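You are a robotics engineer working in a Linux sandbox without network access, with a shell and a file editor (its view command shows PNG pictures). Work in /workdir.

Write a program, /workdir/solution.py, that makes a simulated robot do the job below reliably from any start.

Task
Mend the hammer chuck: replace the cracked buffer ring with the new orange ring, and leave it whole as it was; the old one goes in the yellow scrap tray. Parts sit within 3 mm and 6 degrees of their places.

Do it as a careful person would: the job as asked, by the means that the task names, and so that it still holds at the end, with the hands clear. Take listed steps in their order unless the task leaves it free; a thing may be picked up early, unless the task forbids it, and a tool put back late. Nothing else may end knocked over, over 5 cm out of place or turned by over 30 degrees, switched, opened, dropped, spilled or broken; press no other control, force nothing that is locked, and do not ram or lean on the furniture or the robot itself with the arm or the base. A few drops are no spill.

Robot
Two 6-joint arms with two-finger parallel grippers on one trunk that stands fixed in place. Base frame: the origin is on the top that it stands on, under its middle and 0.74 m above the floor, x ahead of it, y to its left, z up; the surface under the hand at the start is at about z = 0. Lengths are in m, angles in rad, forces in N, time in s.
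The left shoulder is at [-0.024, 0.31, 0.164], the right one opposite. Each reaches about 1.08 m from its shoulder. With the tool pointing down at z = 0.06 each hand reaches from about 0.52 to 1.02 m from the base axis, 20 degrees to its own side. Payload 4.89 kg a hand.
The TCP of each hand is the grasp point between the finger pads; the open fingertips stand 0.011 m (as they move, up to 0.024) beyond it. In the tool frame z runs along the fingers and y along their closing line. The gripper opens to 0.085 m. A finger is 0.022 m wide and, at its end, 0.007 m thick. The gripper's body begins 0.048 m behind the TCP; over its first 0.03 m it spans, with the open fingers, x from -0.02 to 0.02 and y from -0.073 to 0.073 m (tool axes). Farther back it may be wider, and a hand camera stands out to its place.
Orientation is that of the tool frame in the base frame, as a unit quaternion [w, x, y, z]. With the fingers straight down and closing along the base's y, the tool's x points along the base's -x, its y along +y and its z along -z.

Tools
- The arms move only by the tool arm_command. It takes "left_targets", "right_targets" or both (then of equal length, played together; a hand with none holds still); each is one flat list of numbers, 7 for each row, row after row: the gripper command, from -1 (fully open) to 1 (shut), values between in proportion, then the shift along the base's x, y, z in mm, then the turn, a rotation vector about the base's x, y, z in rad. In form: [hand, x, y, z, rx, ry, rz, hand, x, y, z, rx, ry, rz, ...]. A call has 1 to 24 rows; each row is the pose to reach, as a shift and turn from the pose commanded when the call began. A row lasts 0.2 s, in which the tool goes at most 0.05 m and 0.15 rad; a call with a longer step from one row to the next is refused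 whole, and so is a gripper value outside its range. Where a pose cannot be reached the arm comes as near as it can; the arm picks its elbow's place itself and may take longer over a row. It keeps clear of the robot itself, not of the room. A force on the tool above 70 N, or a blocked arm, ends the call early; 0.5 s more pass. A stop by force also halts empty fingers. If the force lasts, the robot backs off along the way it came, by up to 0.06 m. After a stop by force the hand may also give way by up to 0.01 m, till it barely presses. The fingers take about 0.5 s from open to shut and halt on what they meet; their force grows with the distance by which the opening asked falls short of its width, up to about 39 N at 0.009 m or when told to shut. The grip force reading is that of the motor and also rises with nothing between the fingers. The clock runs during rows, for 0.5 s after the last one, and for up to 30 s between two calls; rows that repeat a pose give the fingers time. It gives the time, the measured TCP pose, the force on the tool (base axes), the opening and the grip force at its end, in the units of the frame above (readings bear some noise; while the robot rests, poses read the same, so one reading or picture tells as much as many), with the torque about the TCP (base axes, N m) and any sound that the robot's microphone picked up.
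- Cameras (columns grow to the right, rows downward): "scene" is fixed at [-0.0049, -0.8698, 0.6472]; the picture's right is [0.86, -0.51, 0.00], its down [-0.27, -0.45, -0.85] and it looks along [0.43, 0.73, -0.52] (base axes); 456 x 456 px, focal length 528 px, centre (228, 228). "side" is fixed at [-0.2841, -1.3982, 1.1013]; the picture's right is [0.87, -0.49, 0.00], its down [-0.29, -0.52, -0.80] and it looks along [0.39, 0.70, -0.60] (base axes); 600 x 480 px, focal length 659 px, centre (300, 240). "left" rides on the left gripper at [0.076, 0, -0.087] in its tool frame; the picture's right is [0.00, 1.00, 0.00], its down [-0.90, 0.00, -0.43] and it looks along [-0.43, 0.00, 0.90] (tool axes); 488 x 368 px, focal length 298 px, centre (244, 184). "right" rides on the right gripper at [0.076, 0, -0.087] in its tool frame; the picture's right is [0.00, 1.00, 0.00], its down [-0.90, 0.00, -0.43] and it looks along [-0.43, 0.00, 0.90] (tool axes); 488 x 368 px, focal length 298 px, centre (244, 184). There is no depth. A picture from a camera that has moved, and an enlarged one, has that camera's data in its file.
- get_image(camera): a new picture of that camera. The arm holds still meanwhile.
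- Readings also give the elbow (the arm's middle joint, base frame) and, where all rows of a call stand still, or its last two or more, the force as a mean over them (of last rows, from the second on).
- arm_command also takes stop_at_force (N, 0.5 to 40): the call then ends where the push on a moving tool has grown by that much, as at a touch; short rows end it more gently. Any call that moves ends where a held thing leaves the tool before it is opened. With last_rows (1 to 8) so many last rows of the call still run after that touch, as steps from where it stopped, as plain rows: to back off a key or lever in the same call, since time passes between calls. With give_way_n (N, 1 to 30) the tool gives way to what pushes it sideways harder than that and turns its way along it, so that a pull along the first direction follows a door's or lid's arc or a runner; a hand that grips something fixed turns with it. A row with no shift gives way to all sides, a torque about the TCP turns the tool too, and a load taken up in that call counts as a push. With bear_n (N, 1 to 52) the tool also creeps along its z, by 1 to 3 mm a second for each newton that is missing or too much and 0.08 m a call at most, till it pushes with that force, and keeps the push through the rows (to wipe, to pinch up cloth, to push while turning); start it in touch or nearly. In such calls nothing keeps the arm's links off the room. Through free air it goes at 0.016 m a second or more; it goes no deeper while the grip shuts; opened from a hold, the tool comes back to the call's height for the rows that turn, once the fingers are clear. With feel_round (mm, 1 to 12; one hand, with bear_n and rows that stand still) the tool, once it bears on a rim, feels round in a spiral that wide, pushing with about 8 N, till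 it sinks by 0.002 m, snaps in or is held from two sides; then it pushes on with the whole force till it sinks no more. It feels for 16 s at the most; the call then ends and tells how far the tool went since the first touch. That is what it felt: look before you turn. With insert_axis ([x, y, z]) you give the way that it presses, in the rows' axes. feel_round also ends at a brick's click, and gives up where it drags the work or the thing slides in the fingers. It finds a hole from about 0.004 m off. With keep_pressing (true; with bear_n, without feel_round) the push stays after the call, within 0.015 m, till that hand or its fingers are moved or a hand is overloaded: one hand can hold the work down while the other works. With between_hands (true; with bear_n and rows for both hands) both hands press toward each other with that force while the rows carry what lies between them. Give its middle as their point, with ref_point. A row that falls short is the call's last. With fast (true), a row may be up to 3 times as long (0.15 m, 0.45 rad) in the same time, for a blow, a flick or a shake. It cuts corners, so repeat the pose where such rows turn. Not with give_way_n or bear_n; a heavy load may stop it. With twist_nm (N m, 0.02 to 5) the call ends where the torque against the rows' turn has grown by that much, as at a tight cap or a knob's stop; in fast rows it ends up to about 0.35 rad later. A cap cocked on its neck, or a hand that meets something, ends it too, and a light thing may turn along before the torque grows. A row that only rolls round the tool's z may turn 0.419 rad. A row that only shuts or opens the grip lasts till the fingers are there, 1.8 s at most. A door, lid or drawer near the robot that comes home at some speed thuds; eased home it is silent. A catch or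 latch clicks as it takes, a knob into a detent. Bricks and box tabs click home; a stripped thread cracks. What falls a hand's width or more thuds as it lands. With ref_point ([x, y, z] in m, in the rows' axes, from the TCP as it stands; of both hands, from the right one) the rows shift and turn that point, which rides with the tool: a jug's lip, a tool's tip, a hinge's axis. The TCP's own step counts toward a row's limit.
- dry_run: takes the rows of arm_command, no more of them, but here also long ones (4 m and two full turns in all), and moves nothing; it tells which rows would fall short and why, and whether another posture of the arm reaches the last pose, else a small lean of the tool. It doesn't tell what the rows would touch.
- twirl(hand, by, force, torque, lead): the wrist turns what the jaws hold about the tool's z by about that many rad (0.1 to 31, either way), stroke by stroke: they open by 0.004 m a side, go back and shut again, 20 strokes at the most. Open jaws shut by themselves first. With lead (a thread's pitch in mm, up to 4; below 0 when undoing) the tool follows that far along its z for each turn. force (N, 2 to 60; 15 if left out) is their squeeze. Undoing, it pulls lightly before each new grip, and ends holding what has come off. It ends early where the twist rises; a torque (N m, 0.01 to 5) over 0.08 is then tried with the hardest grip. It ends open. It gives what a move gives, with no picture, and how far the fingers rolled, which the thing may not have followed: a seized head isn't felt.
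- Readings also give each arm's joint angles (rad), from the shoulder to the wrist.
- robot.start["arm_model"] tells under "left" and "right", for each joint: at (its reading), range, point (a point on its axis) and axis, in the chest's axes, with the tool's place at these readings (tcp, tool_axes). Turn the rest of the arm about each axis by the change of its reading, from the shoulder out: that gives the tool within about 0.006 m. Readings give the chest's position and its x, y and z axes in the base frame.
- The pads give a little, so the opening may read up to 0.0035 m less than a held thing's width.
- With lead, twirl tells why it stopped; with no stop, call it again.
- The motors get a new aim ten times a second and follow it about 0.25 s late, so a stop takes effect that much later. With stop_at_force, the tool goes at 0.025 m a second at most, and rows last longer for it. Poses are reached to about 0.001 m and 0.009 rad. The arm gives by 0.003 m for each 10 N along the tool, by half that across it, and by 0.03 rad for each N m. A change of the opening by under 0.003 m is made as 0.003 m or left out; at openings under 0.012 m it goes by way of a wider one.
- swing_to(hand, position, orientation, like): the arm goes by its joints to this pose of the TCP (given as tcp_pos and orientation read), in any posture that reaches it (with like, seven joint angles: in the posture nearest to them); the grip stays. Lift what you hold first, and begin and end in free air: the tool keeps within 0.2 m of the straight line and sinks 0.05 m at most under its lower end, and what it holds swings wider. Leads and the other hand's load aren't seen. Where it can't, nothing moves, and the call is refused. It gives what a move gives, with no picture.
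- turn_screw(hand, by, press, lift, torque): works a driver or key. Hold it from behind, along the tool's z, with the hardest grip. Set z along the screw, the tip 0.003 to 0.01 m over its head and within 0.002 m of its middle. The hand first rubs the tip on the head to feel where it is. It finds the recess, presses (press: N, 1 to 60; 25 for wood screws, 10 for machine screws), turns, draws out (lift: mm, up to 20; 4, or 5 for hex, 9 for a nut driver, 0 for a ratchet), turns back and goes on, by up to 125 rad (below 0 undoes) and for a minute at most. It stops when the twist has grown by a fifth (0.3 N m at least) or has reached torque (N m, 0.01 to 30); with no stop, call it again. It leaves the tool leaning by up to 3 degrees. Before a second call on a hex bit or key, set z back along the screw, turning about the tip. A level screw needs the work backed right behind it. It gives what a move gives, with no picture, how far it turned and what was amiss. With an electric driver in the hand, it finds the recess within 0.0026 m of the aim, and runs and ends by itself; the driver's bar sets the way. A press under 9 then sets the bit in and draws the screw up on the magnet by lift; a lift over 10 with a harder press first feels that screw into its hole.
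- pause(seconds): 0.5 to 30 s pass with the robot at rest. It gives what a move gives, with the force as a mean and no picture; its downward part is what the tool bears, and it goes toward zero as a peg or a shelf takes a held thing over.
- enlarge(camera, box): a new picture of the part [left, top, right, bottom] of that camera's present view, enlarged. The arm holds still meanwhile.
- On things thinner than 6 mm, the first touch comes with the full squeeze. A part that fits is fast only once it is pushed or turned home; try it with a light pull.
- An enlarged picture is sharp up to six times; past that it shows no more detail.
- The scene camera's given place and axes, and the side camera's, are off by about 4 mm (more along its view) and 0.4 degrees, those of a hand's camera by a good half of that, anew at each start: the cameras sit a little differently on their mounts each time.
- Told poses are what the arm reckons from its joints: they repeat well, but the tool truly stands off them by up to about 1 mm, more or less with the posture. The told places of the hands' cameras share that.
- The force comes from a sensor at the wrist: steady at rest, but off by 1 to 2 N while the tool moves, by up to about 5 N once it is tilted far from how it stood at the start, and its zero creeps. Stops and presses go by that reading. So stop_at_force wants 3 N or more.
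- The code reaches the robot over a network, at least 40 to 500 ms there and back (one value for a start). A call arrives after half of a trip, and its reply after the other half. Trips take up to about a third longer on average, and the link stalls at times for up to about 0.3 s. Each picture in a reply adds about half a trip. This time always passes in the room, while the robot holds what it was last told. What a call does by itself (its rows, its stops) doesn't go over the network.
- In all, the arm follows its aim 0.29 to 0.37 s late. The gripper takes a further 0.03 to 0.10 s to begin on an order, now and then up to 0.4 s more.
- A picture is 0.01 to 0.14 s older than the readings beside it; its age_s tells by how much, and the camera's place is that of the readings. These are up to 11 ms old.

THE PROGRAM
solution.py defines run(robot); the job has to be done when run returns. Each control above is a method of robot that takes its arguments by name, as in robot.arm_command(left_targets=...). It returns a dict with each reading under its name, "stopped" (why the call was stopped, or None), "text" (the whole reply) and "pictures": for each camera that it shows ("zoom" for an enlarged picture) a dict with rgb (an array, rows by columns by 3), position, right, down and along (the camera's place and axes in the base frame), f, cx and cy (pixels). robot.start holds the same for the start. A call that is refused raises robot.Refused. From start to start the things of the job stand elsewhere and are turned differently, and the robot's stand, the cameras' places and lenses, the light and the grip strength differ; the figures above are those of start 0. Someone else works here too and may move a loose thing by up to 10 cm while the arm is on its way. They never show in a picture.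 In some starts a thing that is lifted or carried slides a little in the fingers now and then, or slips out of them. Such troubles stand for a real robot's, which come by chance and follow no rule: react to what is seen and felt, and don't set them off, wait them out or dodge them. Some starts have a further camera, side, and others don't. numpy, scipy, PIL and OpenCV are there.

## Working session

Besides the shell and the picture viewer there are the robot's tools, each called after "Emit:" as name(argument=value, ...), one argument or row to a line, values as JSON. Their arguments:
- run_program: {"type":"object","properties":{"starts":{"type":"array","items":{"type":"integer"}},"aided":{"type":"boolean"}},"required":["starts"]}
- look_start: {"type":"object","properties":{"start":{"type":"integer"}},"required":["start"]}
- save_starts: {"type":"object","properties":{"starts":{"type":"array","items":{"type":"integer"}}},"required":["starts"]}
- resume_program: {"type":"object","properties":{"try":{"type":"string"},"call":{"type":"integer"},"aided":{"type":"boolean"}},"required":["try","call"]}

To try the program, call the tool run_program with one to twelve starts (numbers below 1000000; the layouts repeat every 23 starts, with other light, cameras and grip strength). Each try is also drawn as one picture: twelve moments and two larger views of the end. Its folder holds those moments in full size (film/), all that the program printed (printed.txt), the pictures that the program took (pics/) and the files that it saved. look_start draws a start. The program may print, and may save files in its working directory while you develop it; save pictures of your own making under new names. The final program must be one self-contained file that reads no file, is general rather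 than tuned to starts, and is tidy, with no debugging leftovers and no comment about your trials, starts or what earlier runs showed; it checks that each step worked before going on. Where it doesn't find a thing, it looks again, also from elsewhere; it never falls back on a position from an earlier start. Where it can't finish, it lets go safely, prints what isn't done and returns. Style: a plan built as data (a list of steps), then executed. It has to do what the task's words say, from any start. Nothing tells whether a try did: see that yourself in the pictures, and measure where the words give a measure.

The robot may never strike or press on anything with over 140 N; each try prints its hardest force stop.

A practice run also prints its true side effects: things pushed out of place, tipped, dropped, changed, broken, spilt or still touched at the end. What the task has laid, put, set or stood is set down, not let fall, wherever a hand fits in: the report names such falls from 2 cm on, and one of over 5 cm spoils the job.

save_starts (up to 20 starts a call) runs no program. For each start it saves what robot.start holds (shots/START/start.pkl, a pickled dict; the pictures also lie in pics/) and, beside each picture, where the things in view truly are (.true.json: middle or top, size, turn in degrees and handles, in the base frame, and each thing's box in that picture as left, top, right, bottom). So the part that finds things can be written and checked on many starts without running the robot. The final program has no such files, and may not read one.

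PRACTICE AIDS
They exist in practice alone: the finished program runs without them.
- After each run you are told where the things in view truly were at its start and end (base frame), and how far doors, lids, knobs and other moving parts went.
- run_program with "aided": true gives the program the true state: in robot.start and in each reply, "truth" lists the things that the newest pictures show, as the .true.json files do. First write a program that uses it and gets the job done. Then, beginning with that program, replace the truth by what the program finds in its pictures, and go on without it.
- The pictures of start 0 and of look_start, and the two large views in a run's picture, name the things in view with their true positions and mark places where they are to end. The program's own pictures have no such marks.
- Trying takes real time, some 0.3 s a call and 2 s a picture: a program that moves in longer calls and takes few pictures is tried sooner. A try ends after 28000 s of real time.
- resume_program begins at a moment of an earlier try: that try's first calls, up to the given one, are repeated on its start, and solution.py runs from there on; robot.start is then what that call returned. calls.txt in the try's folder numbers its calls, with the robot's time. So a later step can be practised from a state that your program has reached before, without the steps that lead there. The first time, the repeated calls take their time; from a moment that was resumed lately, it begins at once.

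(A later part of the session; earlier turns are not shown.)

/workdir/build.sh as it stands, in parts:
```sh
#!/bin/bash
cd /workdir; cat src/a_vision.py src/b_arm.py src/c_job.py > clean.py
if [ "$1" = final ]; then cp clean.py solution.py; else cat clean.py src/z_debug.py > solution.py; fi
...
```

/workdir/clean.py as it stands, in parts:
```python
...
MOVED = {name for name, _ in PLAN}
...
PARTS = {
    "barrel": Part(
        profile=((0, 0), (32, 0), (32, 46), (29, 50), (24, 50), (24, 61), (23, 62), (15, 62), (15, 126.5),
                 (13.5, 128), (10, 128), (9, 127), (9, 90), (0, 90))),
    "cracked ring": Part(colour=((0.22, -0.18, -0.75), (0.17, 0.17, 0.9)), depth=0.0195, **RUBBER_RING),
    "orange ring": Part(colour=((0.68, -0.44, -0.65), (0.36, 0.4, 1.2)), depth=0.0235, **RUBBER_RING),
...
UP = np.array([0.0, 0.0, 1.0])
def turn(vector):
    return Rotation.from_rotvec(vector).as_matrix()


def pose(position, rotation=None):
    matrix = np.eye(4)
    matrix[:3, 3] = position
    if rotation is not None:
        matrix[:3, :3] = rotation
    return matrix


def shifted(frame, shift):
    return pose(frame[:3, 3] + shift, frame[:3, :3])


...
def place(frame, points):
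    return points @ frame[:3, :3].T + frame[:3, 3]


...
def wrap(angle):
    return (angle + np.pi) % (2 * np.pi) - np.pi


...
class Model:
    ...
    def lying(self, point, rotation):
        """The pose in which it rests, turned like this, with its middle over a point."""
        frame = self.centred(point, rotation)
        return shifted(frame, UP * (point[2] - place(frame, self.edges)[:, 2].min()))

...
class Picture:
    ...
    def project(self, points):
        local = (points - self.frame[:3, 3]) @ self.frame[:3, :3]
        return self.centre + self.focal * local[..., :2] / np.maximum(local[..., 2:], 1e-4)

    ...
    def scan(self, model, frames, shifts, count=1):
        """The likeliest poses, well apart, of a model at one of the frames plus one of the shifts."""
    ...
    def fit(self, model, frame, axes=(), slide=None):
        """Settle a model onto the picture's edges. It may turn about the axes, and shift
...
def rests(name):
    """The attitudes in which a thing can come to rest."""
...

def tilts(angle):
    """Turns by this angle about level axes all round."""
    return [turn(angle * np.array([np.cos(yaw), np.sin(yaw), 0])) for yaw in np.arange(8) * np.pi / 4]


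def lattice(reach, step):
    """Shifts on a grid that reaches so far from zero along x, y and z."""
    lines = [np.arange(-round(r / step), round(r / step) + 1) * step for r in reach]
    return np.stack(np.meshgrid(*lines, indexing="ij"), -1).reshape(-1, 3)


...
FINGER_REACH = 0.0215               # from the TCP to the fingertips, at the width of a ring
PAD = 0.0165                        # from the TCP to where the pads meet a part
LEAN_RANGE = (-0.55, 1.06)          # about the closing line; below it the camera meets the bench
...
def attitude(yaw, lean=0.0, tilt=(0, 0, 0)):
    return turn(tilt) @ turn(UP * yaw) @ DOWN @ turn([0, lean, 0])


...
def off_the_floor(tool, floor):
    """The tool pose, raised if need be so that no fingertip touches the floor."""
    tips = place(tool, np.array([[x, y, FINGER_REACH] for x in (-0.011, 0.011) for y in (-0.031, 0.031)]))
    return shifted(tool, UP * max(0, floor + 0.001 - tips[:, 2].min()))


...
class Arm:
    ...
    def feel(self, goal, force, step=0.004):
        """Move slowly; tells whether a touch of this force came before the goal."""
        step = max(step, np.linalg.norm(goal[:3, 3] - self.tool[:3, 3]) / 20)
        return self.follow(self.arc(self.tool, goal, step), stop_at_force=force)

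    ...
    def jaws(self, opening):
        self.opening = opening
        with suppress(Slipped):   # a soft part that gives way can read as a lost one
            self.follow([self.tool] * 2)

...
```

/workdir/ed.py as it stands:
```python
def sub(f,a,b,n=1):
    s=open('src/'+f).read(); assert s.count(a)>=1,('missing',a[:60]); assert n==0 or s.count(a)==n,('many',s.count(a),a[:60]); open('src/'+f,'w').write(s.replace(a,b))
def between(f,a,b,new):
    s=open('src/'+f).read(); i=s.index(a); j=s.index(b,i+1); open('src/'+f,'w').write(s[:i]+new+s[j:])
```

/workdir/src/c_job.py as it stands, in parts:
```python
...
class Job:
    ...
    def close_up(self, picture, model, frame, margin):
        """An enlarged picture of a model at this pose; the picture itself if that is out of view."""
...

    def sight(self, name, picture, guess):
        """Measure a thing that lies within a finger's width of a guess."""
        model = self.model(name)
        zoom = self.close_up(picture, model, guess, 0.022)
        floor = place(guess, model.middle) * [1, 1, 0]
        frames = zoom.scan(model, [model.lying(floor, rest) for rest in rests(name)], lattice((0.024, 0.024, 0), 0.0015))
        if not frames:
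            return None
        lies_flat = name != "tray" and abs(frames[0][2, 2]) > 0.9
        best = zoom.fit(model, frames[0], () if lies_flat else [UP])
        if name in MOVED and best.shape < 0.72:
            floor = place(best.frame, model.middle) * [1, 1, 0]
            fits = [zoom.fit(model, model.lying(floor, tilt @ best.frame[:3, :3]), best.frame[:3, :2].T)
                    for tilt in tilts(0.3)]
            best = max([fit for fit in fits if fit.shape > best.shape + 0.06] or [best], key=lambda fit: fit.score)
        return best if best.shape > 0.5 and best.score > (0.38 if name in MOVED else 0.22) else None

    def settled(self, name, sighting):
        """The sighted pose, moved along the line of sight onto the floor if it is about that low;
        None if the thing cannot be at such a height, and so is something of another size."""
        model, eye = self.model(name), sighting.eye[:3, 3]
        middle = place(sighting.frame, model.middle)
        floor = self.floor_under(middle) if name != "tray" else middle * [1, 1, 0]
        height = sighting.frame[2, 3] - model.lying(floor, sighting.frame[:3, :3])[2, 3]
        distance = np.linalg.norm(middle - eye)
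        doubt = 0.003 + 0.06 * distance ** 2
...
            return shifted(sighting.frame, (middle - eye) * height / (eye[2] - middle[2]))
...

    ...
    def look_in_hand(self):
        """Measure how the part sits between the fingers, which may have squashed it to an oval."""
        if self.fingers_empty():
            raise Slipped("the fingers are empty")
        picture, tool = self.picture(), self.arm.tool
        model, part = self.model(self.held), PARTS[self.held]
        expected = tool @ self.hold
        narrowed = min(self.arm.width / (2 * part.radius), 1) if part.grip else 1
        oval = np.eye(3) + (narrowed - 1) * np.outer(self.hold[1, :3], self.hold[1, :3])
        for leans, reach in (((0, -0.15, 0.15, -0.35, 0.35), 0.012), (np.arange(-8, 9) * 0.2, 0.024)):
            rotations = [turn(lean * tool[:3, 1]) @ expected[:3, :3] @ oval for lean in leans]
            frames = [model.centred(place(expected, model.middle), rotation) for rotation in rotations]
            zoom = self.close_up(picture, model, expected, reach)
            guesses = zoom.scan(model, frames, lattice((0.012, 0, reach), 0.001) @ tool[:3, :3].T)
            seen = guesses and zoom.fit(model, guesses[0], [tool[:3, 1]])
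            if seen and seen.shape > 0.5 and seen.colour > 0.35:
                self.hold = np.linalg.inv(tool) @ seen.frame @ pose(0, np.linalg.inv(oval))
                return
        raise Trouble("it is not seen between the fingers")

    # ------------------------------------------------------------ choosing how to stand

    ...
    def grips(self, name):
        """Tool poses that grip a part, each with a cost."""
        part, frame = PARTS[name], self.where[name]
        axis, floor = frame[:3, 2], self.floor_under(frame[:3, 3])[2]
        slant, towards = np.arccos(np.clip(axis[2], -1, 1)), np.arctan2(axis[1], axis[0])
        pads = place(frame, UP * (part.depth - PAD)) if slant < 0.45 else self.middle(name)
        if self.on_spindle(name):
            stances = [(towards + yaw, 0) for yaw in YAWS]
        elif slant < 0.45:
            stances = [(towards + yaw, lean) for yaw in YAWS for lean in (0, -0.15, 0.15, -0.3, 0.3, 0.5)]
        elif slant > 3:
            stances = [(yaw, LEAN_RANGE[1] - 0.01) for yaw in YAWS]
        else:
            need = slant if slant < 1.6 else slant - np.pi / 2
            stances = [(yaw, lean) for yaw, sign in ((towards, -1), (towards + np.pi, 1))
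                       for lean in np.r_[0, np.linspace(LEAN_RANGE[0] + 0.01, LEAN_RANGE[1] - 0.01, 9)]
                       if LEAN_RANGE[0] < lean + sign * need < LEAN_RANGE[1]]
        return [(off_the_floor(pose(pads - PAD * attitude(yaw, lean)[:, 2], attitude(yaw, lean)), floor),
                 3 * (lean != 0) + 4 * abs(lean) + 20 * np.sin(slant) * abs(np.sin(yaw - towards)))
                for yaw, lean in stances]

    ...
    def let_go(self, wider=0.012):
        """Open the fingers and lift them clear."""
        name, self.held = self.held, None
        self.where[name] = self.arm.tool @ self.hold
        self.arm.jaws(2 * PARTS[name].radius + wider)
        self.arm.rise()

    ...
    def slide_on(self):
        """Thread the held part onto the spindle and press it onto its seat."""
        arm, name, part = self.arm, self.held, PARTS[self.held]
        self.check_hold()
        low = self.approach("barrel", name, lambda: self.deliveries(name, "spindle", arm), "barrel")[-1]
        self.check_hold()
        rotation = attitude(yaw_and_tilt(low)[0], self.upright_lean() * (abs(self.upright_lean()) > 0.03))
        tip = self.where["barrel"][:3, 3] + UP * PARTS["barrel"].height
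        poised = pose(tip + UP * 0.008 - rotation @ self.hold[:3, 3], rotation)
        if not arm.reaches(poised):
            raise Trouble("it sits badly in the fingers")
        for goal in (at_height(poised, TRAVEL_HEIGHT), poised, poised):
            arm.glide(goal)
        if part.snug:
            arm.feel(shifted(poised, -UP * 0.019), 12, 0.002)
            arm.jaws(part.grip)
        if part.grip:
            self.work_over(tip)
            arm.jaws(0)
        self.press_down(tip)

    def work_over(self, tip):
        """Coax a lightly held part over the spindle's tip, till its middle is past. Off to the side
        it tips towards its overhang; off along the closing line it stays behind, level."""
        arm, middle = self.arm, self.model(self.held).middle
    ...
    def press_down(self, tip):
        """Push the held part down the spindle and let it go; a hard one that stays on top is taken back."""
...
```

```bash
cd /workdir && python3 - <<'E'
from ed import *
f='c_job.py'
sub(f,'''            arm.feel(shifted(poised, -UP * 0.019), 12, 0.002)
''','''            with suppress(Slipped):   # the tip pushes it deeper into the fingers, which then let it round out
                arm.feel(shifted(poised, -UP * 0.019), 12, 0.002)
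''')
sub(f,'''            self.work_over(tip)
            arm.jaws(0)
        self.press_down(tip)
''','''            self.work_over(tip)
            arm.jaws(0)
        if arm.width < 2 * part.radius - 0.005:
            self.let_go()
        else:
            self.press_down(tip)
''')
sub(f,'''            if seen and seen.shape > 0.5 and seen.colour > 0.35:
                self.hold = np.linalg.inv(tool) @ seen.frame @ pose(0, np.linalg.inv(oval))
                return
''','''            if seen and seen.shape > 0.5 and seen.colour > 0.35:
                hold = np.linalg.inv(tool) @ seen.frame @ pose(0, np.linalg.inv(oval))
                if place(hold, model.edges)[:, 2].min() < FINGER_REACH + 0.004:
                    self.hold = hold
                    return
''')
between(f,"    def sight(self","    def settled",'''    def sight(self, name, picture, guess):
        """Measure a thing that lies within a finger's width of a guess, maybe propped on something."""
        model = self.model(name)
        zoom = self.close_up(picture, model, guess, 0.022)
        floor, shifts = place(guess, model.middle) * [1, 1, 0], lattice((0.024, 0.024, 0), 0.0015)
        frames = zoom.scan(model, [model.lying(floor, rest) for rest in rests(name)], shifts)
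        if not frames:
            return None
        lies_flat = name != "tray" and abs(frames[0][2, 2]) > 0.9
        best = zoom.fit(model, frames[0], () if lies_flat else [UP])
        if name in MOVED and best.shape < 0.72:
            slants = np.arange(0.2, np.pi / 2 if PARTS[name].two_faced else np.pi, 0.28)
            fits = [zoom.fit(model, frame, frame[:3, :2].T) for slant in slants
                    for frame in zoom.scan(model, [model.lying(floor, tilt) for tilt in tilts(slant, 20)], shifts)]
            best = max([fit for fit in fits if fit.shape > best.shape + 0.06] or [best], key=lambda fit: fit.score)
        return best if best.shape > 0.5 and best.score > (0.38 if name in MOVED else 0.22) else None

''')
sub('a_vision.py','''def tilts(angle):
    """Turns by this angle about level axes all round."""
    return [turn(angle * np.array([np.cos(yaw), np.sin(yaw), 0])) for yaw in np.arange(8) * np.pi / 4]''','''def tilts(angle, count=8):
    """Turns by this angle about level axes all round."""
    return [turn(angle * np.array([np.cos(yaw), np.sin(yaw), 0])) for yaw in np.arange(count) * 2 * np.pi / count]''')
between(f,"        else:\n            need = slant","        return [(off_the_floor(pose(pads",'''        else:
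            stances = [(yaw, lean) for yaw in (towards, towards + np.pi)
                       for lean in np.r_[0, np.linspace(LEAN_RANGE[0] + 0.01, LEAN_RANGE[1] - 0.01, 12)]]

        def cost(yaw, lean):
            along_x, _, along_z = axis @ attitude(yaw, lean)
            upright = wrap(np.pi - np.arctan2(along_x, along_z))
            nearer = upright if slant < 1.6 else upright - np.sign(upright) * np.pi / 2
            return (3 * (lean != 0) + 4 * abs(lean) + 20 * np.sin(slant) * abs(np.sin(yaw - towards))
                    + 12 * (not LEAN_RANGE[0] < nearer < LEAN_RANGE[1]))

''')
sub(f,'''        return [(off_the_floor(pose(pads - PAD * attitude(yaw, lean)[:, 2], attitude(yaw, lean)), floor),
                 3 * (lean != 0) + 4 * abs(lean) + 20 * np.sin(slant) * abs(np.sin(yaw - towards)))
                for yaw, lean in stances]''','''        return [(off_the_floor(pose(pads - PAD * attitude(*stance)[:, 2], attitude(*stance)), floor), cost(*stance))
                for stance in stances]''')
E
./build.sh; cat > t8.py <<'E'
import glob,time,json,numpy as np
from PIL import Image
exec(open('clean.py').read())
def load(f):
    j=json.load(open(f[:-4]+'.json')); j['rgb']=np.array(Image.open(f).convert('RGB')); return j
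d='runs/026_start10'; F=sorted(glob.glob(d+'/pics/*.png'),key=lambda x:int(x.split('/')[-1].split('_')[0]))
job=Job.__new__(Job); job.stack=['barrel']; job.where={}
n=0
for f in F:
    k=int(f.split('/')[-1].split('_')[0])
    if 'zoom' not in f: base=f; continue
    if k<200: continue
    z=Picture(load(f),bench=Picture(load(base)).bench); px=z.project(np.array([.292,-.194,.023]))
    if (np.abs(px/z.size-0.5)>0.2).any(): continue
    job.close_up=lambda *a: z; t=time.time()
    s=job.sight('orange ring',z,pose([.285,-.19,0]))
    print(f.split('/')[-1],base.split('_')[-1],z.frame[:3,3].round(2),s and (np.round(1000*place(s.frame,job.model('orange ring').middle)),round(np.degrees(np.arccos(s.frame[2,2]))),round(s.shape,2),round(s.colour,2)),'%.1fs'%(time.time()-t)); n+=1
    if n>17: break
E
python3 t8.py
```

```text
1363 solution.py
209_zoom.png left.png [ 0.42 -0.19  0.24] None 0.0s
210_zoom.png left.png [ 0.42 -0.19  0.24] None 0.0s
220_zoom.png left.png [ 0.3  -0.13  0.28] (array([ 290., -192.,   27.]), 58, np.float64(0.9), np.float64(0.9)) 1.4s
221_zoom.png left.png [ 0.3  -0.13  0.28] (array([ 290., -192.,   27.]), 58, np.float64(0.89), np.float64(0.92)) 1.3s
222_zoom.png left.png [ 0.3  -0.13  0.28] (array([ 290., -192.,   27.]), 58, np.float64(0.9), np.float64(0.87)) 1.3s
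228_zoom.png side.png [0.1  0.25 0.8 ] (array([ 293., -198.,   18.]), 58, np.float64(0.94), np.float64(0.85)) 1.7s
229_zoom.png side.png [0.1  0.25 0.8 ] (array([ 293., -198.,   18.]), 58, np.float64(0.94), np.float64(0.85)) 1.6s
234_zoom.png left.png [ 0.33 -0.05  0.42] (array([ 290., -192.,   27.]), 58, np.float64(0.9), np.float64(0.85)) 1.4s
235_zoom.png left.png [ 0.33 -0.05  0.42] (array([ 290., -192.,   27.]), 58, np.float64(0.91), np.float64(0.87)) 1.6s
240_zoom.png left.png [ 0.28 -0.3   0.42] (array([ 289., -193.,   27.]), 58, np.float64(0.91), np.float64(0.89)) 1.3s
241_zoom.png left.png [ 0.28 -0.3   0.42] (array([ 289., -193.,   27.]), 58, np.float64(0.91), np.float64(0.85)) 1.3s
242_zoom.png left.png [ 0.28 -0.3   0.42] (array([ 289., -193.,   27.]), 58, np.float64(0.9), np.float64(0.85)) 1.2s
246_zoom.png left.png [ 0.23 -0.34  0.42] (array([ 289., -193.,   27.]), 58, np.float64(0.9), np.float64(0.88)) 1.3s
247_zoom.png left.png [ 0.23 -0.34  0.42] (array([ 289., -193.,   27.]), 58, np.float64(0.91), np.float64(0.88)) 1.3s
248_zoom.png left.png [ 0.23 -0.34  0.42] (array([ 289., -193.,   27.]), 58, np.float64(0.91), np.float64(0.87)) 1.3s
252_zoom.png left.png [ 0.29 -0.12  0.42] (array([ 289., -193.,   27.]), 58, np.float64(0.91), np.float64(0.91)) 1.4s
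253_zoom.png left.png [ 0.29 -0.12  0.42] (array([ 289., -193.,   27.]), 58, np.float64(0.9), np.float64(0.9)) 1.6s
263_zoom.png left.png [ 0.33 -0.37  0.42] (array([ 289., -194.,   27.]), 58, np.float64(0.89), np.float64(0.9)) 1.9s
```

```bash
cd /workdir && ls && wc -l src/*.py && cat build.sh && cat exp.py && ls runs | tail -12
```

```text
base.py
body.py
build.sh
calib0.pkl
calib1.pkl
clean.py
ed.py
exp.py
exp_old.py
fitprof.py
holds.py
lay.py
mont.py
pics
prof.py
rep.py
rig.py
runs
shots
solution.py
src
src_v1
start0
stats.py
t1.py
t2.py
t3.py
t4.py
t5.py
t7.py
t8.py
  354 src/a_vision.py
  262 src/b_arm.py
  692 src/c_job.py
   55 src/z_debug.py
 1363 total
#!/bin/bash
cd /workdir; cat src/a_vision.py src/b_arm.py src/c_job.py > clean.py
if [ "$1" = final ]; then cp clean.py solution.py; else cat clean.py src/z_debug.py > solution.py; fi
python3 -c "import ast;ast.parse(open('/workdir/solution.py').read())"; wc -l solution.py
import pickle, dataclasses
def mkjob(robot,start,side):
    spy=_Spy(robot); now=robot.start
    spy.start=pickle.load(open('/workdir/shots/%d/start.pkl'%start,'rb'))
    job=Job(spy)
    for a in job.arms: a.reading=now
    job.arm=[a for a in job.arms if a.side==side][0]; job.parked=[a for a in job.arms if a is not job.arm]
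    job.arm.opening=job.arm.width
    return job
def run(robot):
    job=mkjob(robot,9,'left'); arm=job.arm; name='orange ring'
    job.stack=['barrel']; job.record('barrel',pose([.402,-.203,0]))
    for n,p in (('stop ring',(.365,-.079)),('grip sleeve',(.466,-.084)),('dust cap',(.285,-.155)),('orange ring',(.278,-.335)),('tray',(.471,-.37))): job.record(n,pose([*p,0]))
    arm.rise(); list(islice(job.lookouts(),3)); P0=PARTS[name]
    for k in range(8):
        _log('=== trial',k)
        PARTS[name]=P0; job.bring(name,'spindle')
        _log('=== back')
        PARTS[name]=dataclasses.replace(P0,depth=0.0195); job.bring(name,'bench')
026_start10
026_start2
026_start5
026_start6
026_start7
026_start8
026_start9
027_start9
028_start9
029_start9
030_start9
031_start9
```

```bash
cd /workdir && cat src/c_job.py
```

```text
# ---------------------------------------------------------------- the job

YAWS = np.arange(-np.pi, np.pi, np.pi / 12)
WORK_AREA = lattice((0.26, 0.5, 0), 0.004) + [0.34, -0.27, 0]
LOOK_AHEAD = 0.05   # a held part no longer hides what is under it once the hand is this far beyond
ATTEMPTS = 14


class Job:
    def __init__(self, robot):
        self.robot = robot
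        self.arms = [Arm(robot, side) for side in ("right", "left")]
        self.arm = self.arms[1]         # the one at work
        self.parked = []
        self.fixed_cameras = [name for name in ("scene", "side") if name in robot.start["pictures"]]
        self.bench = Bench()
        self.stack = list(ASSEMBLED)    # what is known to be seated on the chuck, bottom first
        self.where = {}                 # pose of each thing's foot, as last known
        self.unsure = set()             # things that have to be looked for again
        self.snapped = set()            # push fits that were heard to go home
        self.obstacles = []             # posts where the fingers met something during this step
        self.held = None                # the part in the hand
        self.hold = None                # its pose in the tool's axes

    # ------------------------------------------------------------ where things are

    def model(self, name):
        return model_of(tuple(self.stack) if name == "barrel" else (name,))

    def middle(self, name):
        return place(self.where[name], self.model(name).middle)

    def from_spindle(self, name):
        return np.linalg.norm((self.middle(name) - self.middle("barrel"))[:2])

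    def on_spindle(self, name):
        return self.from_spindle(name) < 0.012

    def in_tray(self, point):
        return "tray" in self.where and all(np.abs(place(np.linalg.inv(self.where["tray"]), point)[:2]) < (0.05, 0.035))

    def floor_under(self, point):
        return np.array([*point[:2], TRAY_FLOOR if self.in_tray(point) else 0])

    def has_arrived(self, name, goal):
        if goal == "spindle":
            return name in self.stack and (name in self.snapped or not PARTS[name].snaps)
        low = self.where[name][2, 3] < 0.02
        if goal == "tray":
            return low and self.in_tray(self.middle(name))
        return (low and self.where[name][2, 2] > 0.99 and self.from_spindle(name) > 0.095
                and not self.in_tray(self.middle(name)))

    def record(self, name, frame):
        """Note where a thing is; the chuck takes its parts along."""
        if name == "barrel":
            if name in self.where:
                for part in [part for part in self.where if part != name and self.on_spindle(part)]:
                    self.where[part] = shifted(self.where[part], frame[:3, 3] - self.where[name][:3, 3])
            self.where.update({part: shifted(frame, UP * PARTS[part].seat) for part in self.stack})
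            for arm in self.arms:
                arm.mind(frame[:3, 3])
        self.where[name] = frame
        self.unsure.discard(name)

    def posts(self, *but):
        """Upright cylinders (x, y, radius, top) round everything known, but for the named things."""
        posts = self.obstacles + [post for arm in self.arms for post in arm.posts()[:1 if arm is self.arm else 2]]
        for name in self.where.keys() - {*but, self.held}:
            frame, part = self.where[name], PARTS[name]
            if name == "barrel":
                posts += [(*frame[:2, 3], *size) for size in ((0.06, 0.012), (0.04, 0.05), (0.015, part.height))]
            elif name == "tray":
                posts += [(*place(frame, np.array([x, y, 0]))[:2], 0.025, part.height)
                          for x in (-0.038, 0, 0.038) for y in (-0.023, 0.023)]
            else:
                points, middle = place(frame, self.model(name).edges), self.middle(name)
                posts.append((*middle[:2], np.linalg.norm((points - middle)[:, :2], axis=1).max(), points[:, 2].max()))
        return np.array(posts)

    # ------------------------------------------------------------ looking

    def mount_of(self, camera):
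        mounts = [arm.mount for arm in self.arms if arm.side == camera and arm.mount is not None]
        return mounts[0] if mounts else np.eye(4)

    def picture(self, camera=None):
        camera = camera or self.arm.side
        picture = Picture(self.robot.get_image(camera=camera)["pictures"][camera], camera, self.mount_of(camera))
        if camera not in self.fixed_cameras:
            self.bench.note(picture)
        return picture

    def close_up(self, picture, model, frame, margin):
        """An enlarged picture of a model at this pose; the picture itself if that is out of view."""
        middle = place(frame, model.middle)
        pixels = picture.project(place(frame, model.edges))
        border = margin * picture.scale(middle)
        box = np.clip([pixels.min(0) - border, pixels.max(0) + border], 0, picture.size).astype(int)
        if (box[1] - box[0]).min() < 20:
            return picture
        reply = self.robot.enlarge(camera=picture.camera, box=box.ravel().tolist())
        return Picture(reply["pictures"]["zoom"], picture.camera, self.mount_of(picture.camera), picture.bench)

    def sight(self, name, picture, guess):
        """Measure a thing that lies within a finger's width of a guess, maybe propped on something."""
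        model = self.model(name)
        zoom = self.close_up(picture, model, guess, 0.022)
        floor, shifts = place(guess, model.middle) * [1, 1, 0], lattice((0.024, 0.024, 0), 0.0015)
        frames = zoom.scan(model, [model.lying(floor, rest) for rest in rests(name)], shifts)
        if not frames:
            return None
        lies_flat = name != "tray" and abs(frames[0][2, 2]) > 0.9
        best = zoom.fit(model, frames[0], () if lies_flat else [UP])
        if name in MOVED and best.shape < 0.72:
            slants = np.arange(0.2, np.pi / 2 if PARTS[name].two_faced else np.pi, 0.28)
            fits = [zoom.fit(model, frame, frame[:3, :2].T) for slant in slants
                    for frame in zoom.scan(model, [model.lying(floor, tilt) for tilt in tilts(slant, 20)], shifts)]
            best = max([fit for fit in fits if fit.shape > best.shape + 0.06] or [best], key=lambda fit: fit.score)
        return best if best.shape > 0.5 and best.score > (0.38 if name in MOVED else 0.22) else None

    def settled(self, name, sighting):
        """The sighted pose, moved along the line of sight onto the floor if it is about that low;
        None if the thing cannot be at such a height, and so is something of another size."""
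        model, eye = self.model(name), sighting.eye[:3, 3]
        middle = place(sighting.frame, model.middle)
        floor = self.floor_under(middle) if name != "tray" else middle * [1, 1, 0]
        height = sighting.frame[2, 3] - model.lying(floor, sighting.frame[:3, :3])[2, 3]
        distance = np.linalg.norm(middle - eye)
        doubt = 0.003 + 0.06 * distance ** 2
        if abs(height) < doubt * (1 if name in MOVED else 2):
            return shifted(sighting.frame, (middle - eye) * height / (eye[2] - middle[2]))
        return sighting.frame if 0 < height < 0.035 and name in MOVED else None

    def spot(self, name, picture, guess):
        sighting = self.sight(name, picture, guess)
        frame = sighting and self.settled(name, sighting)
        if frame is not None:
            self.record(name, frame)
        return frame is not None

    def candidates(self, name, picture):
        """The poses at which a thing seems to lie anywhere in a picture, the likeliest first."""
        model = self.model(name)
        frames = [model.lying(np.zeros(3), rest) for rest in rests(name)]
        sightings = [self.sight(name, picture, guess) for guess in picture.scan(model, frames, WORK_AREA, count=3)]
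        frames = [self.settled(name, seen) for seen in sorted(filter(None, sightings), key=lambda seen: -seen.score)]
        return [frame for frame in frames if frame is not None]

    def spot_anywhere(self, name, picture):
        frames = self.candidates(name, picture)
        if frames:
            self.record(name, frames[0])
        return bool(frames)

    def sight_on_spindle(self, name, zoom, chuck):
        """The best fit of a part that is threaded on the spindle at any height, or perched on its tip."""
        tip, model = PARTS["barrel"].height, model_of((name,), ("barrel",))
        heights = np.arange(PARTS[name].seat - 0.012, tip + 0.003, 0.001)
        fits = [zoom.fit(model, guess, slide=UP) for guess in zoom.scan(model, [chuck], heights[:, None] * UP)]
        if fits and fits[0].shape > 0.62 and fits[0].frame[2, 3] < chuck[2, 3] + tip - 0.015:
            return fits[0]
        fits += [zoom.fit(model, fit.frame, np.eye(3)[:2]) for fit in fits]
        model = self.model(name)
        frames = [model.centred(chuck[:3, 3] + UP * (tip + 0.002), tilt)
                  for tilt in [np.eye(3), *tilts(0.2), *tilts(0.4), *tilts(0.65)]]
        fits += [zoom.fit(model, guess, np.eye(3)[:2])
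                 for guess in zoom.scan(model, frames, lattice((0.008, 0.008, 0.012), 0.002))]
        centred = [fit for fit in fits if np.linalg.norm((place(fit.frame, model.middle) - chuck[:3, 3])[:2]) < 0.011]
        return max(centred, key=lambda fit: fit.score, default=None)

    def spot_on_spindle(self, name, picture):
        """Measure the chuck and a part on its spindle, which counts to the stack if it is seated."""
        part, below = PARTS[name], [other for other in self.stack if other != name]
        model = model_of(tuple(below), (name,))
        zoom = self.close_up(picture, model_of((*below, name)), self.where["barrel"], 0.016)
        guesses = zoom.scan(model, [self.where["barrel"]], lattice((0.015, 0.015, 0), 0.001))
        chuck = guesses and zoom.fit(model, guesses[0])
        if not chuck or chuck.shape < 0.55 or self.settled("barrel", chuck) is None:
            self.unsure.add("barrel")
            return False
        self.stack = below
        self.record("barrel", self.settled("barrel", chuck))
        seen = self.sight_on_spindle(name, zoom, chuck.frame)
        if not seen or seen.shape < 0.45 or seen.colour < 0.4:
            return False
        frame = shifted(seen.frame, self.where["barrel"][:3, 3] - chuck.frame[:3, 3])
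        if abs(frame[2, 3] - self.where["barrel"][2, 3] - part.seat) < 0.003 and frame[2, 2] > 0.995:
            self.stack.append(name)
            frame = shifted(self.where["barrel"], UP * part.seat)
        self.record(name, frame)
        return True

    def measure(self, name):
        """Measure a thing from where the hand is; tells whether it is in view."""
        picture = self.picture()
        self.unsure.add(name)
        if name in MOVED and self.on_spindle(name):
            return self.spot_on_spindle(name, picture)
        return self.spot(name, picture, self.where[name]) or self.spot_anywhere(name, picture)

    def go_over(self, name, height):
        """Bring a hand's camera over a thing: that of the arm at work, unless the other gets much nearer."""
        point = self.middle(name)
        views = {arm: arm.over(pose(point, attitude(arm.posture(pose(point, DOWN))[0])), height)
                 for arm in self.by_turn()}
        self.take_over(min(views, key=lambda arm: np.linalg.norm((views[arm][:3, 3] - point)[:2]) // 0.04))
        self.arm.travel(views[self.arm])

    def lookouts(self):
        """Bring the hand camera to one place after another from which it overlooks the bench."""
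        for y, yaw in ((-0.12, -1.2), (-0.3, 0.0), (-0.5, 0.0), (-0.1, 0.3), (-0.4, -1.6), (-0.3, 1.2)):
            frame = self.arm.over(pose([0.36, y, 0], attitude(yaw)), SURVEY_HEIGHT)
            if self.arm.reaches(frame) and self.arm.can_go(frame):
                self.arm.travel(frame)
                yield self.picture()

    def overviews(self):
        """Pictures from every camera, and from one place after another."""
        yield from map(self.picture, self.fixed_cameras)
        for arm in self.by_turn():
            self.take_over(arm)
            yield from self.lookouts()

    def search(self, name):
        """Look for a thing everywhere, and make sure of it from above."""
        for picture in self.overviews():
            for frame in self.candidates(name, picture):
                self.record(name, frame)
                with suppress(Trouble):
                    self.go_over(name, SURVEY_HEIGHT)
                    if self.measure(name):
                        return
        self.unsure.add(name)
        raise Trouble(f"the {name} is nowhere to be seen")

    def locate(self, name):
        """Measure a thing. If it is not in view, look at the spindle, round it, and then everywhere."""
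        if self.measure(name):
            return
        if name in MOVED:
            if "barrel" in self.unsure:
                self.locate("barrel")
            self.go_over("barrel", TRAVEL_HEIGHT)
            picture = self.picture()
            if self.spot_on_spindle(name, picture) or self.spot_anywhere(name, picture):
                return
        self.search(name)

    def calibrate(self, name):
        """Find how the hand camera sits on its mount, from views of one thing from all round."""
        arm, model, views = self.arm, self.model(name), []
        heading = arm.posture(arm.tool)[0]
        for offset, beyond in ((0, 0), (-1.1, 0.05), (-2.3, 0), (1.1, 0.05), (2.3, 0)):
            frame = arm.over(pose(self.middle(name) + turn(UP * (heading + offset)) @ [beyond, 0, 0],
                                  attitude(heading + offset)))
            if arm.reaches(frame) and clearance([frame], arm.opening, self.posts()) > 0.01 and arm.can_go(frame):
                arm.travel(frame)
                views.append(self.sight(name, self.picture(), self.where[name]))
        views = [view for view in views if view]
        if len(views) < 2:
            raise Trouble(f"the {name} could not be seen from several sides")
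        seen = [place(np.linalg.inv(view.eye) @ view.frame, model.middle) for view in views]

        def misses(x):
            mount = pose(x[:3], turn(x[3:6]))
            return [point - place(np.linalg.inv(view.eye @ mount), x[6:]) for view, point in zip(views, seen)]

        def weighted(x):
            sideways = [(miss - 0.8 * unit(point) * (miss @ unit(point))) / 0.0003 for miss, point in zip(misses(x), seen)]
            return np.r_[np.ravel(sideways), x[:3] / 0.003, x[3:6] / 0.005, (x[8] - self.middle(name)[2]) / 0.0007]

        solution = least_squares(weighted, np.r_[np.zeros(6), self.middle(name)], loss="soft_l1", x_scale=1e-3).x
        if np.abs(weighted(solution)[:-7]).max() > 5:
            raise Trouble(f"the {name} moved while it was measured")
        arm.mount = pose(solution[:3], turn(solution[3:6]))

    def look_in_hand(self):
        """Measure how the part sits between the fingers, which may have squashed it to an oval."""
< truncated lines 282-377 >
...rap(yaw - present)))
                ways.append((cost, view, [hover, above, low]))
        return [way[1:] for way in sorted(ways, key=lambda way: way[0])]

    def choose(self, name, options, into=None):
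        for view, way in self.ways(self.arm, name, options, into)[:25]:
            if self.arm.can_go(view, way):
                return view, way
        raise Trouble(f"the {self.arm.side} hand finds no way to get there")

    def approach(self, target, name, options, into=None):
        """Go over the target and measure it, again and again till it stays put. Gives the way down."""
        for _ in range(5):
            view, way = self.choose(name, options(), into)
            self.arm.travel(view)
            before = self.where[target]
            if not self.measure(target):
                raise Trouble(f"the {target} is not where it was")
            shift = self.where[target][:3, 3] - before[:3, 3]
            turned = np.abs(self.where[target][:3, :3] - before[:3, :3]).max()
            if np.linalg.norm(shift) < 0.006 and turned < 0.06:
                if self.arm.mount is not None or self.held:
                    return [shifted(way[0], shift * [1, 1, 0])] + [shifted(frame, shift) for frame in way[1:]]
                self.calibrate("barrel" if self.on_spindle(target) else target)
        raise Trouble(f"the {target} could not be measured at rest")

    def free_spots(self, name, arms):
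        """Bare places near the chuck, with room for the part and the fingers, that these arms reach."""
        room = self.bench.room(self.posts(name)) - PARTS[name].radius
        distance = np.linalg.norm(self.bench.points - self.where["barrel"][:3, 3], axis=-1)
        usable = (room > 0.012) & (distance > 0.105)
        cost = (distance - 5 * np.minimum(room, 0.045))[usable]
        for point in self.bench.points[usable][np.argsort(cost)]:
            heights = [point + [x, y, z] for x, y in ((0.012, 0), (-0.012, 0), (0, -0.012)) for z in (0.02, 0.15)]
            if all(arm.reaches(pose(p, attitude(arm.posture(pose(p, DOWN))[0]))) for arm in arms for p in heights):
                yield point

    # ------------------------------------------------------------ handling

    def by_turn(self):
        return sorted((arm for arm in self.arms if not arm.folded), key=lambda arm: arm is not self.arm)

    def take_over(self, arm):
        """Let this arm work; the other one keeps out of its way."""
        for other in self.arms:
            if other is not arm and other not in self.parked:
                other.park()
        self.arm, self.parked = arm, [other for other in self.arms if other is not arm]

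    def bringers(self, name, goal):
        """The arms that can take a part to its goal."""
        into = "barrel" if goal == "spindle" else goal
        arms = [arm for arm in self.by_turn()
                if goal == "bench" or self.ways(arm, name, self.deliveries(name, goal, arm), into)]
        if not arms:
            self.unsure.add(into)
            raise Trouble(f"neither hand can get to the {goal}")
        return arms

    def pick(self, name, firmly):
        """Grip a part and lift it. A soft one is squashed only once it is clear, and only if firmly."""
        arm, part = self.arm, PARTS[name]
        arm.jaws(2 * part.radius + 0.014)
        _, above, low = self.approach(name, name, lambda: self.grips(name))
        on_spindle, before = self.on_spindle(name), self.middle(name)
        if not on_spindle:
            self.reach_down(above, 0.005)
            if not self.measure(name) or np.linalg.norm(self.middle(name) - before) > 0.005:
                raise Trouble("it is no longer under the hand")
            low = shifted(low, (self.middle(name) - before) * [1, 1, 0])
        arm.glide(at_height(low, above[2, 3]))
        self.reach_down(low, 0.003)
        self.grip(name, part.grip if on_spindle else part.grip - part.snug)
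        if on_spindle:
            self.draw_off(low)
        arm.rise()
        carrying = 0 if firmly else part.grip - part.snug
        if carrying < arm.opening:
            arm.jaws(carrying)
        self.look_in_hand()

    def grip(self, name, opening):
        arm, part = self.arm, PARTS[name]
        arm.jaws(opening)
        if not -0.005 - part.snug < arm.width - 2 * part.radius < 0.005:
            arm.jaws(2 * part.radius + 0.014)
            raise Trouble("the fingers did not close on it")
        self.held, self.hold = name, np.linalg.inv(arm.tool) @ self.where[name]
        self.stack = [other for other in self.stack if other != name]
        self.snapped.discard(name)

    def draw_off(self, low):
        """Pull the held part off the spindle. If the chuck comes along, grip again a little higher."""
        arm, name, part = self.arm, self.held, PARTS[self.held]
        for higher in (0.002, 0.004, None):
            if not arm.feel(at_height(arm.tool, TRAVEL_HEIGHT), part.push) and arm.load < 7:
                return
            arm.feel(low, 20)
            self.held = None
            arm.jaws(2 * part.radius + 0.014)
            if higher:
                arm.glide(shifted(low, UP * higher))
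                self.grip(name, part.grip)
        raise Trouble("it sticks on the spindle")

    def reach_down(self, goal, step):
        """Lower the open hand; where the fingers meet something, they keep away for the rest of the step."""
        arm = self.arm
        if arm.feel(goal, 7, step) and arm.tool[2, 3] > goal[2, 3] + 0.003:
            tips = place(arm.tool, np.array([[0, side * (arm.opening / 2 + 0.007), FINGER_REACH] for side in (-1, 1)]))
            self.obstacles += [(x, y, 0.001, z) for x, y, z in tips if z < 0.05]
            raise Trouble("the fingers met something on the way down")

    def fingers_empty(self):
        return self.arm.width < PARTS[self.held].radius

    def check_hold(self):
        """See that the part sits well enough in the fingers to be threaded on."""
        self.look_in_hand()
        if abs(self.upright_lean()) > 0.12 or self.hold[2, 3] > PARTS[self.held].depth + 0.005:
            raise Trouble("it sits badly in the fingers")

    def let_go(self, wider=0.012):
        """Open the fingers and lift them clear."""
        name, self.held = self.held, None
        self.where[name] = self.arm.tool @ self.hold
        self.arm.jaws(2 * PARTS[name].radius + wider)
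        self.arm.rise()

    def lower(self, way, floor):
        """Go down a way till the held part rests, and let it go there."""
        arm, (hover, above, low) = self.arm, way
        arm.glide(hover)
        if not arm.feel(above, 8, 0.005):
            arm.feel(off_the_floor(shifted(low, -UP * 0.008), floor - 0.002), 4, 0.002)
        if arm.tool[2, 3] > low[2, 3] + 0.018:
            self.obstacles.append((*low[:2, 3], 0.01, 0.001))
            raise Trouble("something lies where it was to be set down")
        self.let_go(0.012 if floor == 0 else 0.008)

    def set_aside(self, arms):
        name, tried = self.held, []
        for round_ in range(2):
            for point in self.free_spots(name, arms):
                if len(tried) < 6 * (round_ + 1) and all(np.linalg.norm(point - other) > 0.03 for other in tried):
                    tried.append(point)
                    try:
                        view, way = self.choose(name, self.settings(name, point))
                    except Trouble:
                        continue
                    self.arm.travel(view)
                    if self.bench.confirm(self.picture(), point, PARTS[name].radius + 0.01):
                        return self.lower(way, 0)
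            list(self.lookouts())
        raise Trouble("there is no free place on the bench")

    def discard(self):
        name = self.held
        way = self.approach("tray", name, lambda: self.deliveries(name, "tray", self.arm), "tray")
        self.unsure.add("tray")
        self.lower(way, TRAY_FLOOR)

    def slide_on(self):
        """Thread the held part onto the spindle and press it onto its seat."""
        arm, name, part = self.arm, self.held, PARTS[self.held]
        self.check_hold()
        low = self.approach("barrel", name, lambda: self.deliveries(name, "spindle", arm), "barrel")[-1]
        self.check_hold()
        rotation = attitude(yaw_and_tilt(low)[0], self.upright_lean() * (abs(self.upright_lean()) > 0.03))
        tip = self.where["barrel"][:3, 3] + UP * PARTS["barrel"].height
        poised = pose(tip + UP * 0.008 - rotation @ self.hold[:3, 3], rotation)
        if not arm.reaches(poised):
            raise Trouble("it sits badly in the fingers")
        for goal in (at_height(poised, TRAVEL_HEIGHT), poised, poised):
            arm.glide(goal)
        if part.snug:
            with suppress(Slipped):   # the tip pushes it deeper into the fingers, which then let it round out
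                arm.feel(shifted(poised, -UP * 0.019), 12, 0.002)
            arm.jaws(part.grip)
        if part.grip:
            self.work_over(tip)
            arm.jaws(0)
        if arm.width < 2 * part.radius - 0.005:
            self.let_go()
        else:
            self.press_down(tip)

    def work_over(self, tip):
        """Coax a lightly held part over the spindle's tip, till its middle is past. Off to the side
        it tips towards its overhang; off along the closing line it stays behind, level."""
        arm, middle = self.arm, self.model(self.held).middle
        nudges, before = [0.001, -0.002, 0.003], self.hold[2, 3]
        for _ in range(9):
            self.look_in_hand()
            part = arm.tool @ self.hold
            to_go = place(part, middle)[2] - tip[2] + 0.0055
            slant = np.linalg.norm(part[:2, 2])
            if to_go < 0.0015 and slant < 0.075:
                return
            if slant > 0.4 or self.hold[2, 3] < 0.01:
                break
            if slant > 0.06:
                aside = -unit(part[:3, 2] * [1, 1, 0]) * min(0.012 * slant, 0.002)
            elif before - self.hold[2, 3] > 0.0025 and nudges:
                aside = nudges.pop(0) * arm.tool[:3, 1]
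            else:
                aside = np.zeros(3)
            step = np.clip(to_go, 0.002, 0.004 if aside.any() else 0.006 + max(0, part[2, 3] - tip[2]))
            before = self.hold[2, 3]
            arm.follow([shifted(arm.tool, aside - UP * down) for down in np.linspace(0, step, 8)], stop_at_force=6)
        raise Trouble("it does not go over the tip of the spindle")

    def press_down(self, tip):
        """Push the held part down the spindle and let it go; a hard one that stays on top is taken back."""
        arm, name, part = self.arm, self.held, PARTS[self.held]
        arm.heard_snap = False
        seated = self.where["barrel"][2, 3] + part.seat + max(self.hold[2, 3], FINGER_REACH)
        beyond = seated - 0.006 - 0.0005 * part.push
        touched = arm.feel(at_height(arm.tool, beyond), part.push, 0.002)
        if arm.tool[2, 3] > seated + 0.006 and not part.grip:
            arm.follow([arm.tool] * 2, bear_n=10, feel_round=3)
            touched = arm.feel(at_height(arm.tool, beyond), part.push, 0.002)
            on_top = place(arm.tool @ self.hold, self.model(name).middle)[2] > tip[2] - 0.008
            if on_top and not arm.feel(at_height(arm.tool, TRAVEL_HEIGHT), 20):
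                raise Trouble("it does not slide onto the spindle")
        if not touched:
            raise Trouble("the spindle was not under it")
        self.let_go()
        if arm.heard_snap:
            self.snapped.add(name)

    def carry(self, name, goal):
        """Take a part one leg nearer to its goal: by way of the bench if one hand cannot do it all."""
        takers = [arm for arm in self.by_turn() if self.ways(arm, name, self.grips(name))]
        if not takers:
            self.obstacles = []
            raise Trouble("neither hand can get to it")
        bringers = self.bringers(name, goal)
        arm = ([arm for arm in takers if arm in bringers] + takers)[0]
        self.take_over(arm)
        self.pick(name, firmly=goal != "spindle" or arm not in bringers)
        if arm not in bringers:
            self.set_aside([arm, bringers[0]])
        elif goal == "tray":
            self.discard()
        elif goal == "bench":
            self.set_aside([arm])
        else:
            self.slide_on()

    def empty_hand(self):
        """Lift the hand clear, and set down what it may still be holding after a mishap."""
        self.arm.rise()
        if self.held:
            self.arm.jaws(0)
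            if self.fingers_empty():
                return self.let_go()
            with suppress(Trouble):
                self.look_in_hand()
            self.set_aside([self.arm])

    def bring(self, name, goal):
        """Do one step of the plan, and see that it is done."""
        self.obstacles = []
        for attempt in range(ATTEMPTS):
            try:
                if attempt:
                    self.empty_hand()
                    for thing in sorted(self.unsure & {"barrel", "tray"}) + [name]:
                        self.locate(thing)
                    if self.has_arrived(name, goal):
                        return
                self.carry(name, goal)
            except Trouble as trouble:
                print(f"{name}: {trouble}")
        raise Trouble(f"the {name} could not be brought to the {goal}")

    def survey(self):
        """Find the chuck, the new ring and the tray, and map the bench round them."""
        for name in ("barrel", "orange ring", "tray"):
            any(self.spot_anywhere(name, self.picture(camera)) for camera in self.fixed_cameras)
        if "barrel" not in self.where:
            self.search("barrel")

        def reached(arm):
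            return sum(weight * arm.reaches(pose(self.where[name][:3, 3] + UP * height, DOWN))
                       for name, height, weight in (("barrel", TRAVEL_HEIGHT, 3), ("orange ring", 0.02, 1), ("tray", 0.03, 1))
                       if name in self.where)

        self.take_over(max(self.arms, key=reached))
        for picture in islice(self.lookouts(), 3):
            for name in {"orange ring", "tray"} - self.where.keys():
                self.spot_anywhere(name, picture)
        for name in {"orange ring", "tray"} - self.where.keys():
            self.search(name)

    def finish(self):
        """Set down whatever is still held, and take the hand clear."""
        try:
            self.empty_hand()
            self.arm.rise(SURVEY_HEIGHT)
        except Trouble as trouble:
            print(f"The hand could not be taken clear: {trouble}")


def run(robot):
    job, steps = Job(robot), list(PLAN)
    try:
        job.survey()
        while steps:
            job.bring(*steps[0])
            steps.pop(0)
        print("The chuck is mended and the cracked ring lies in the scrap tray.")
    except Trouble as trouble:
        print(f"Stopped: {trouble}. Not done:", ", ".join(f"{name} to the {goal}" for name, goal in steps))
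    job.finish()
```

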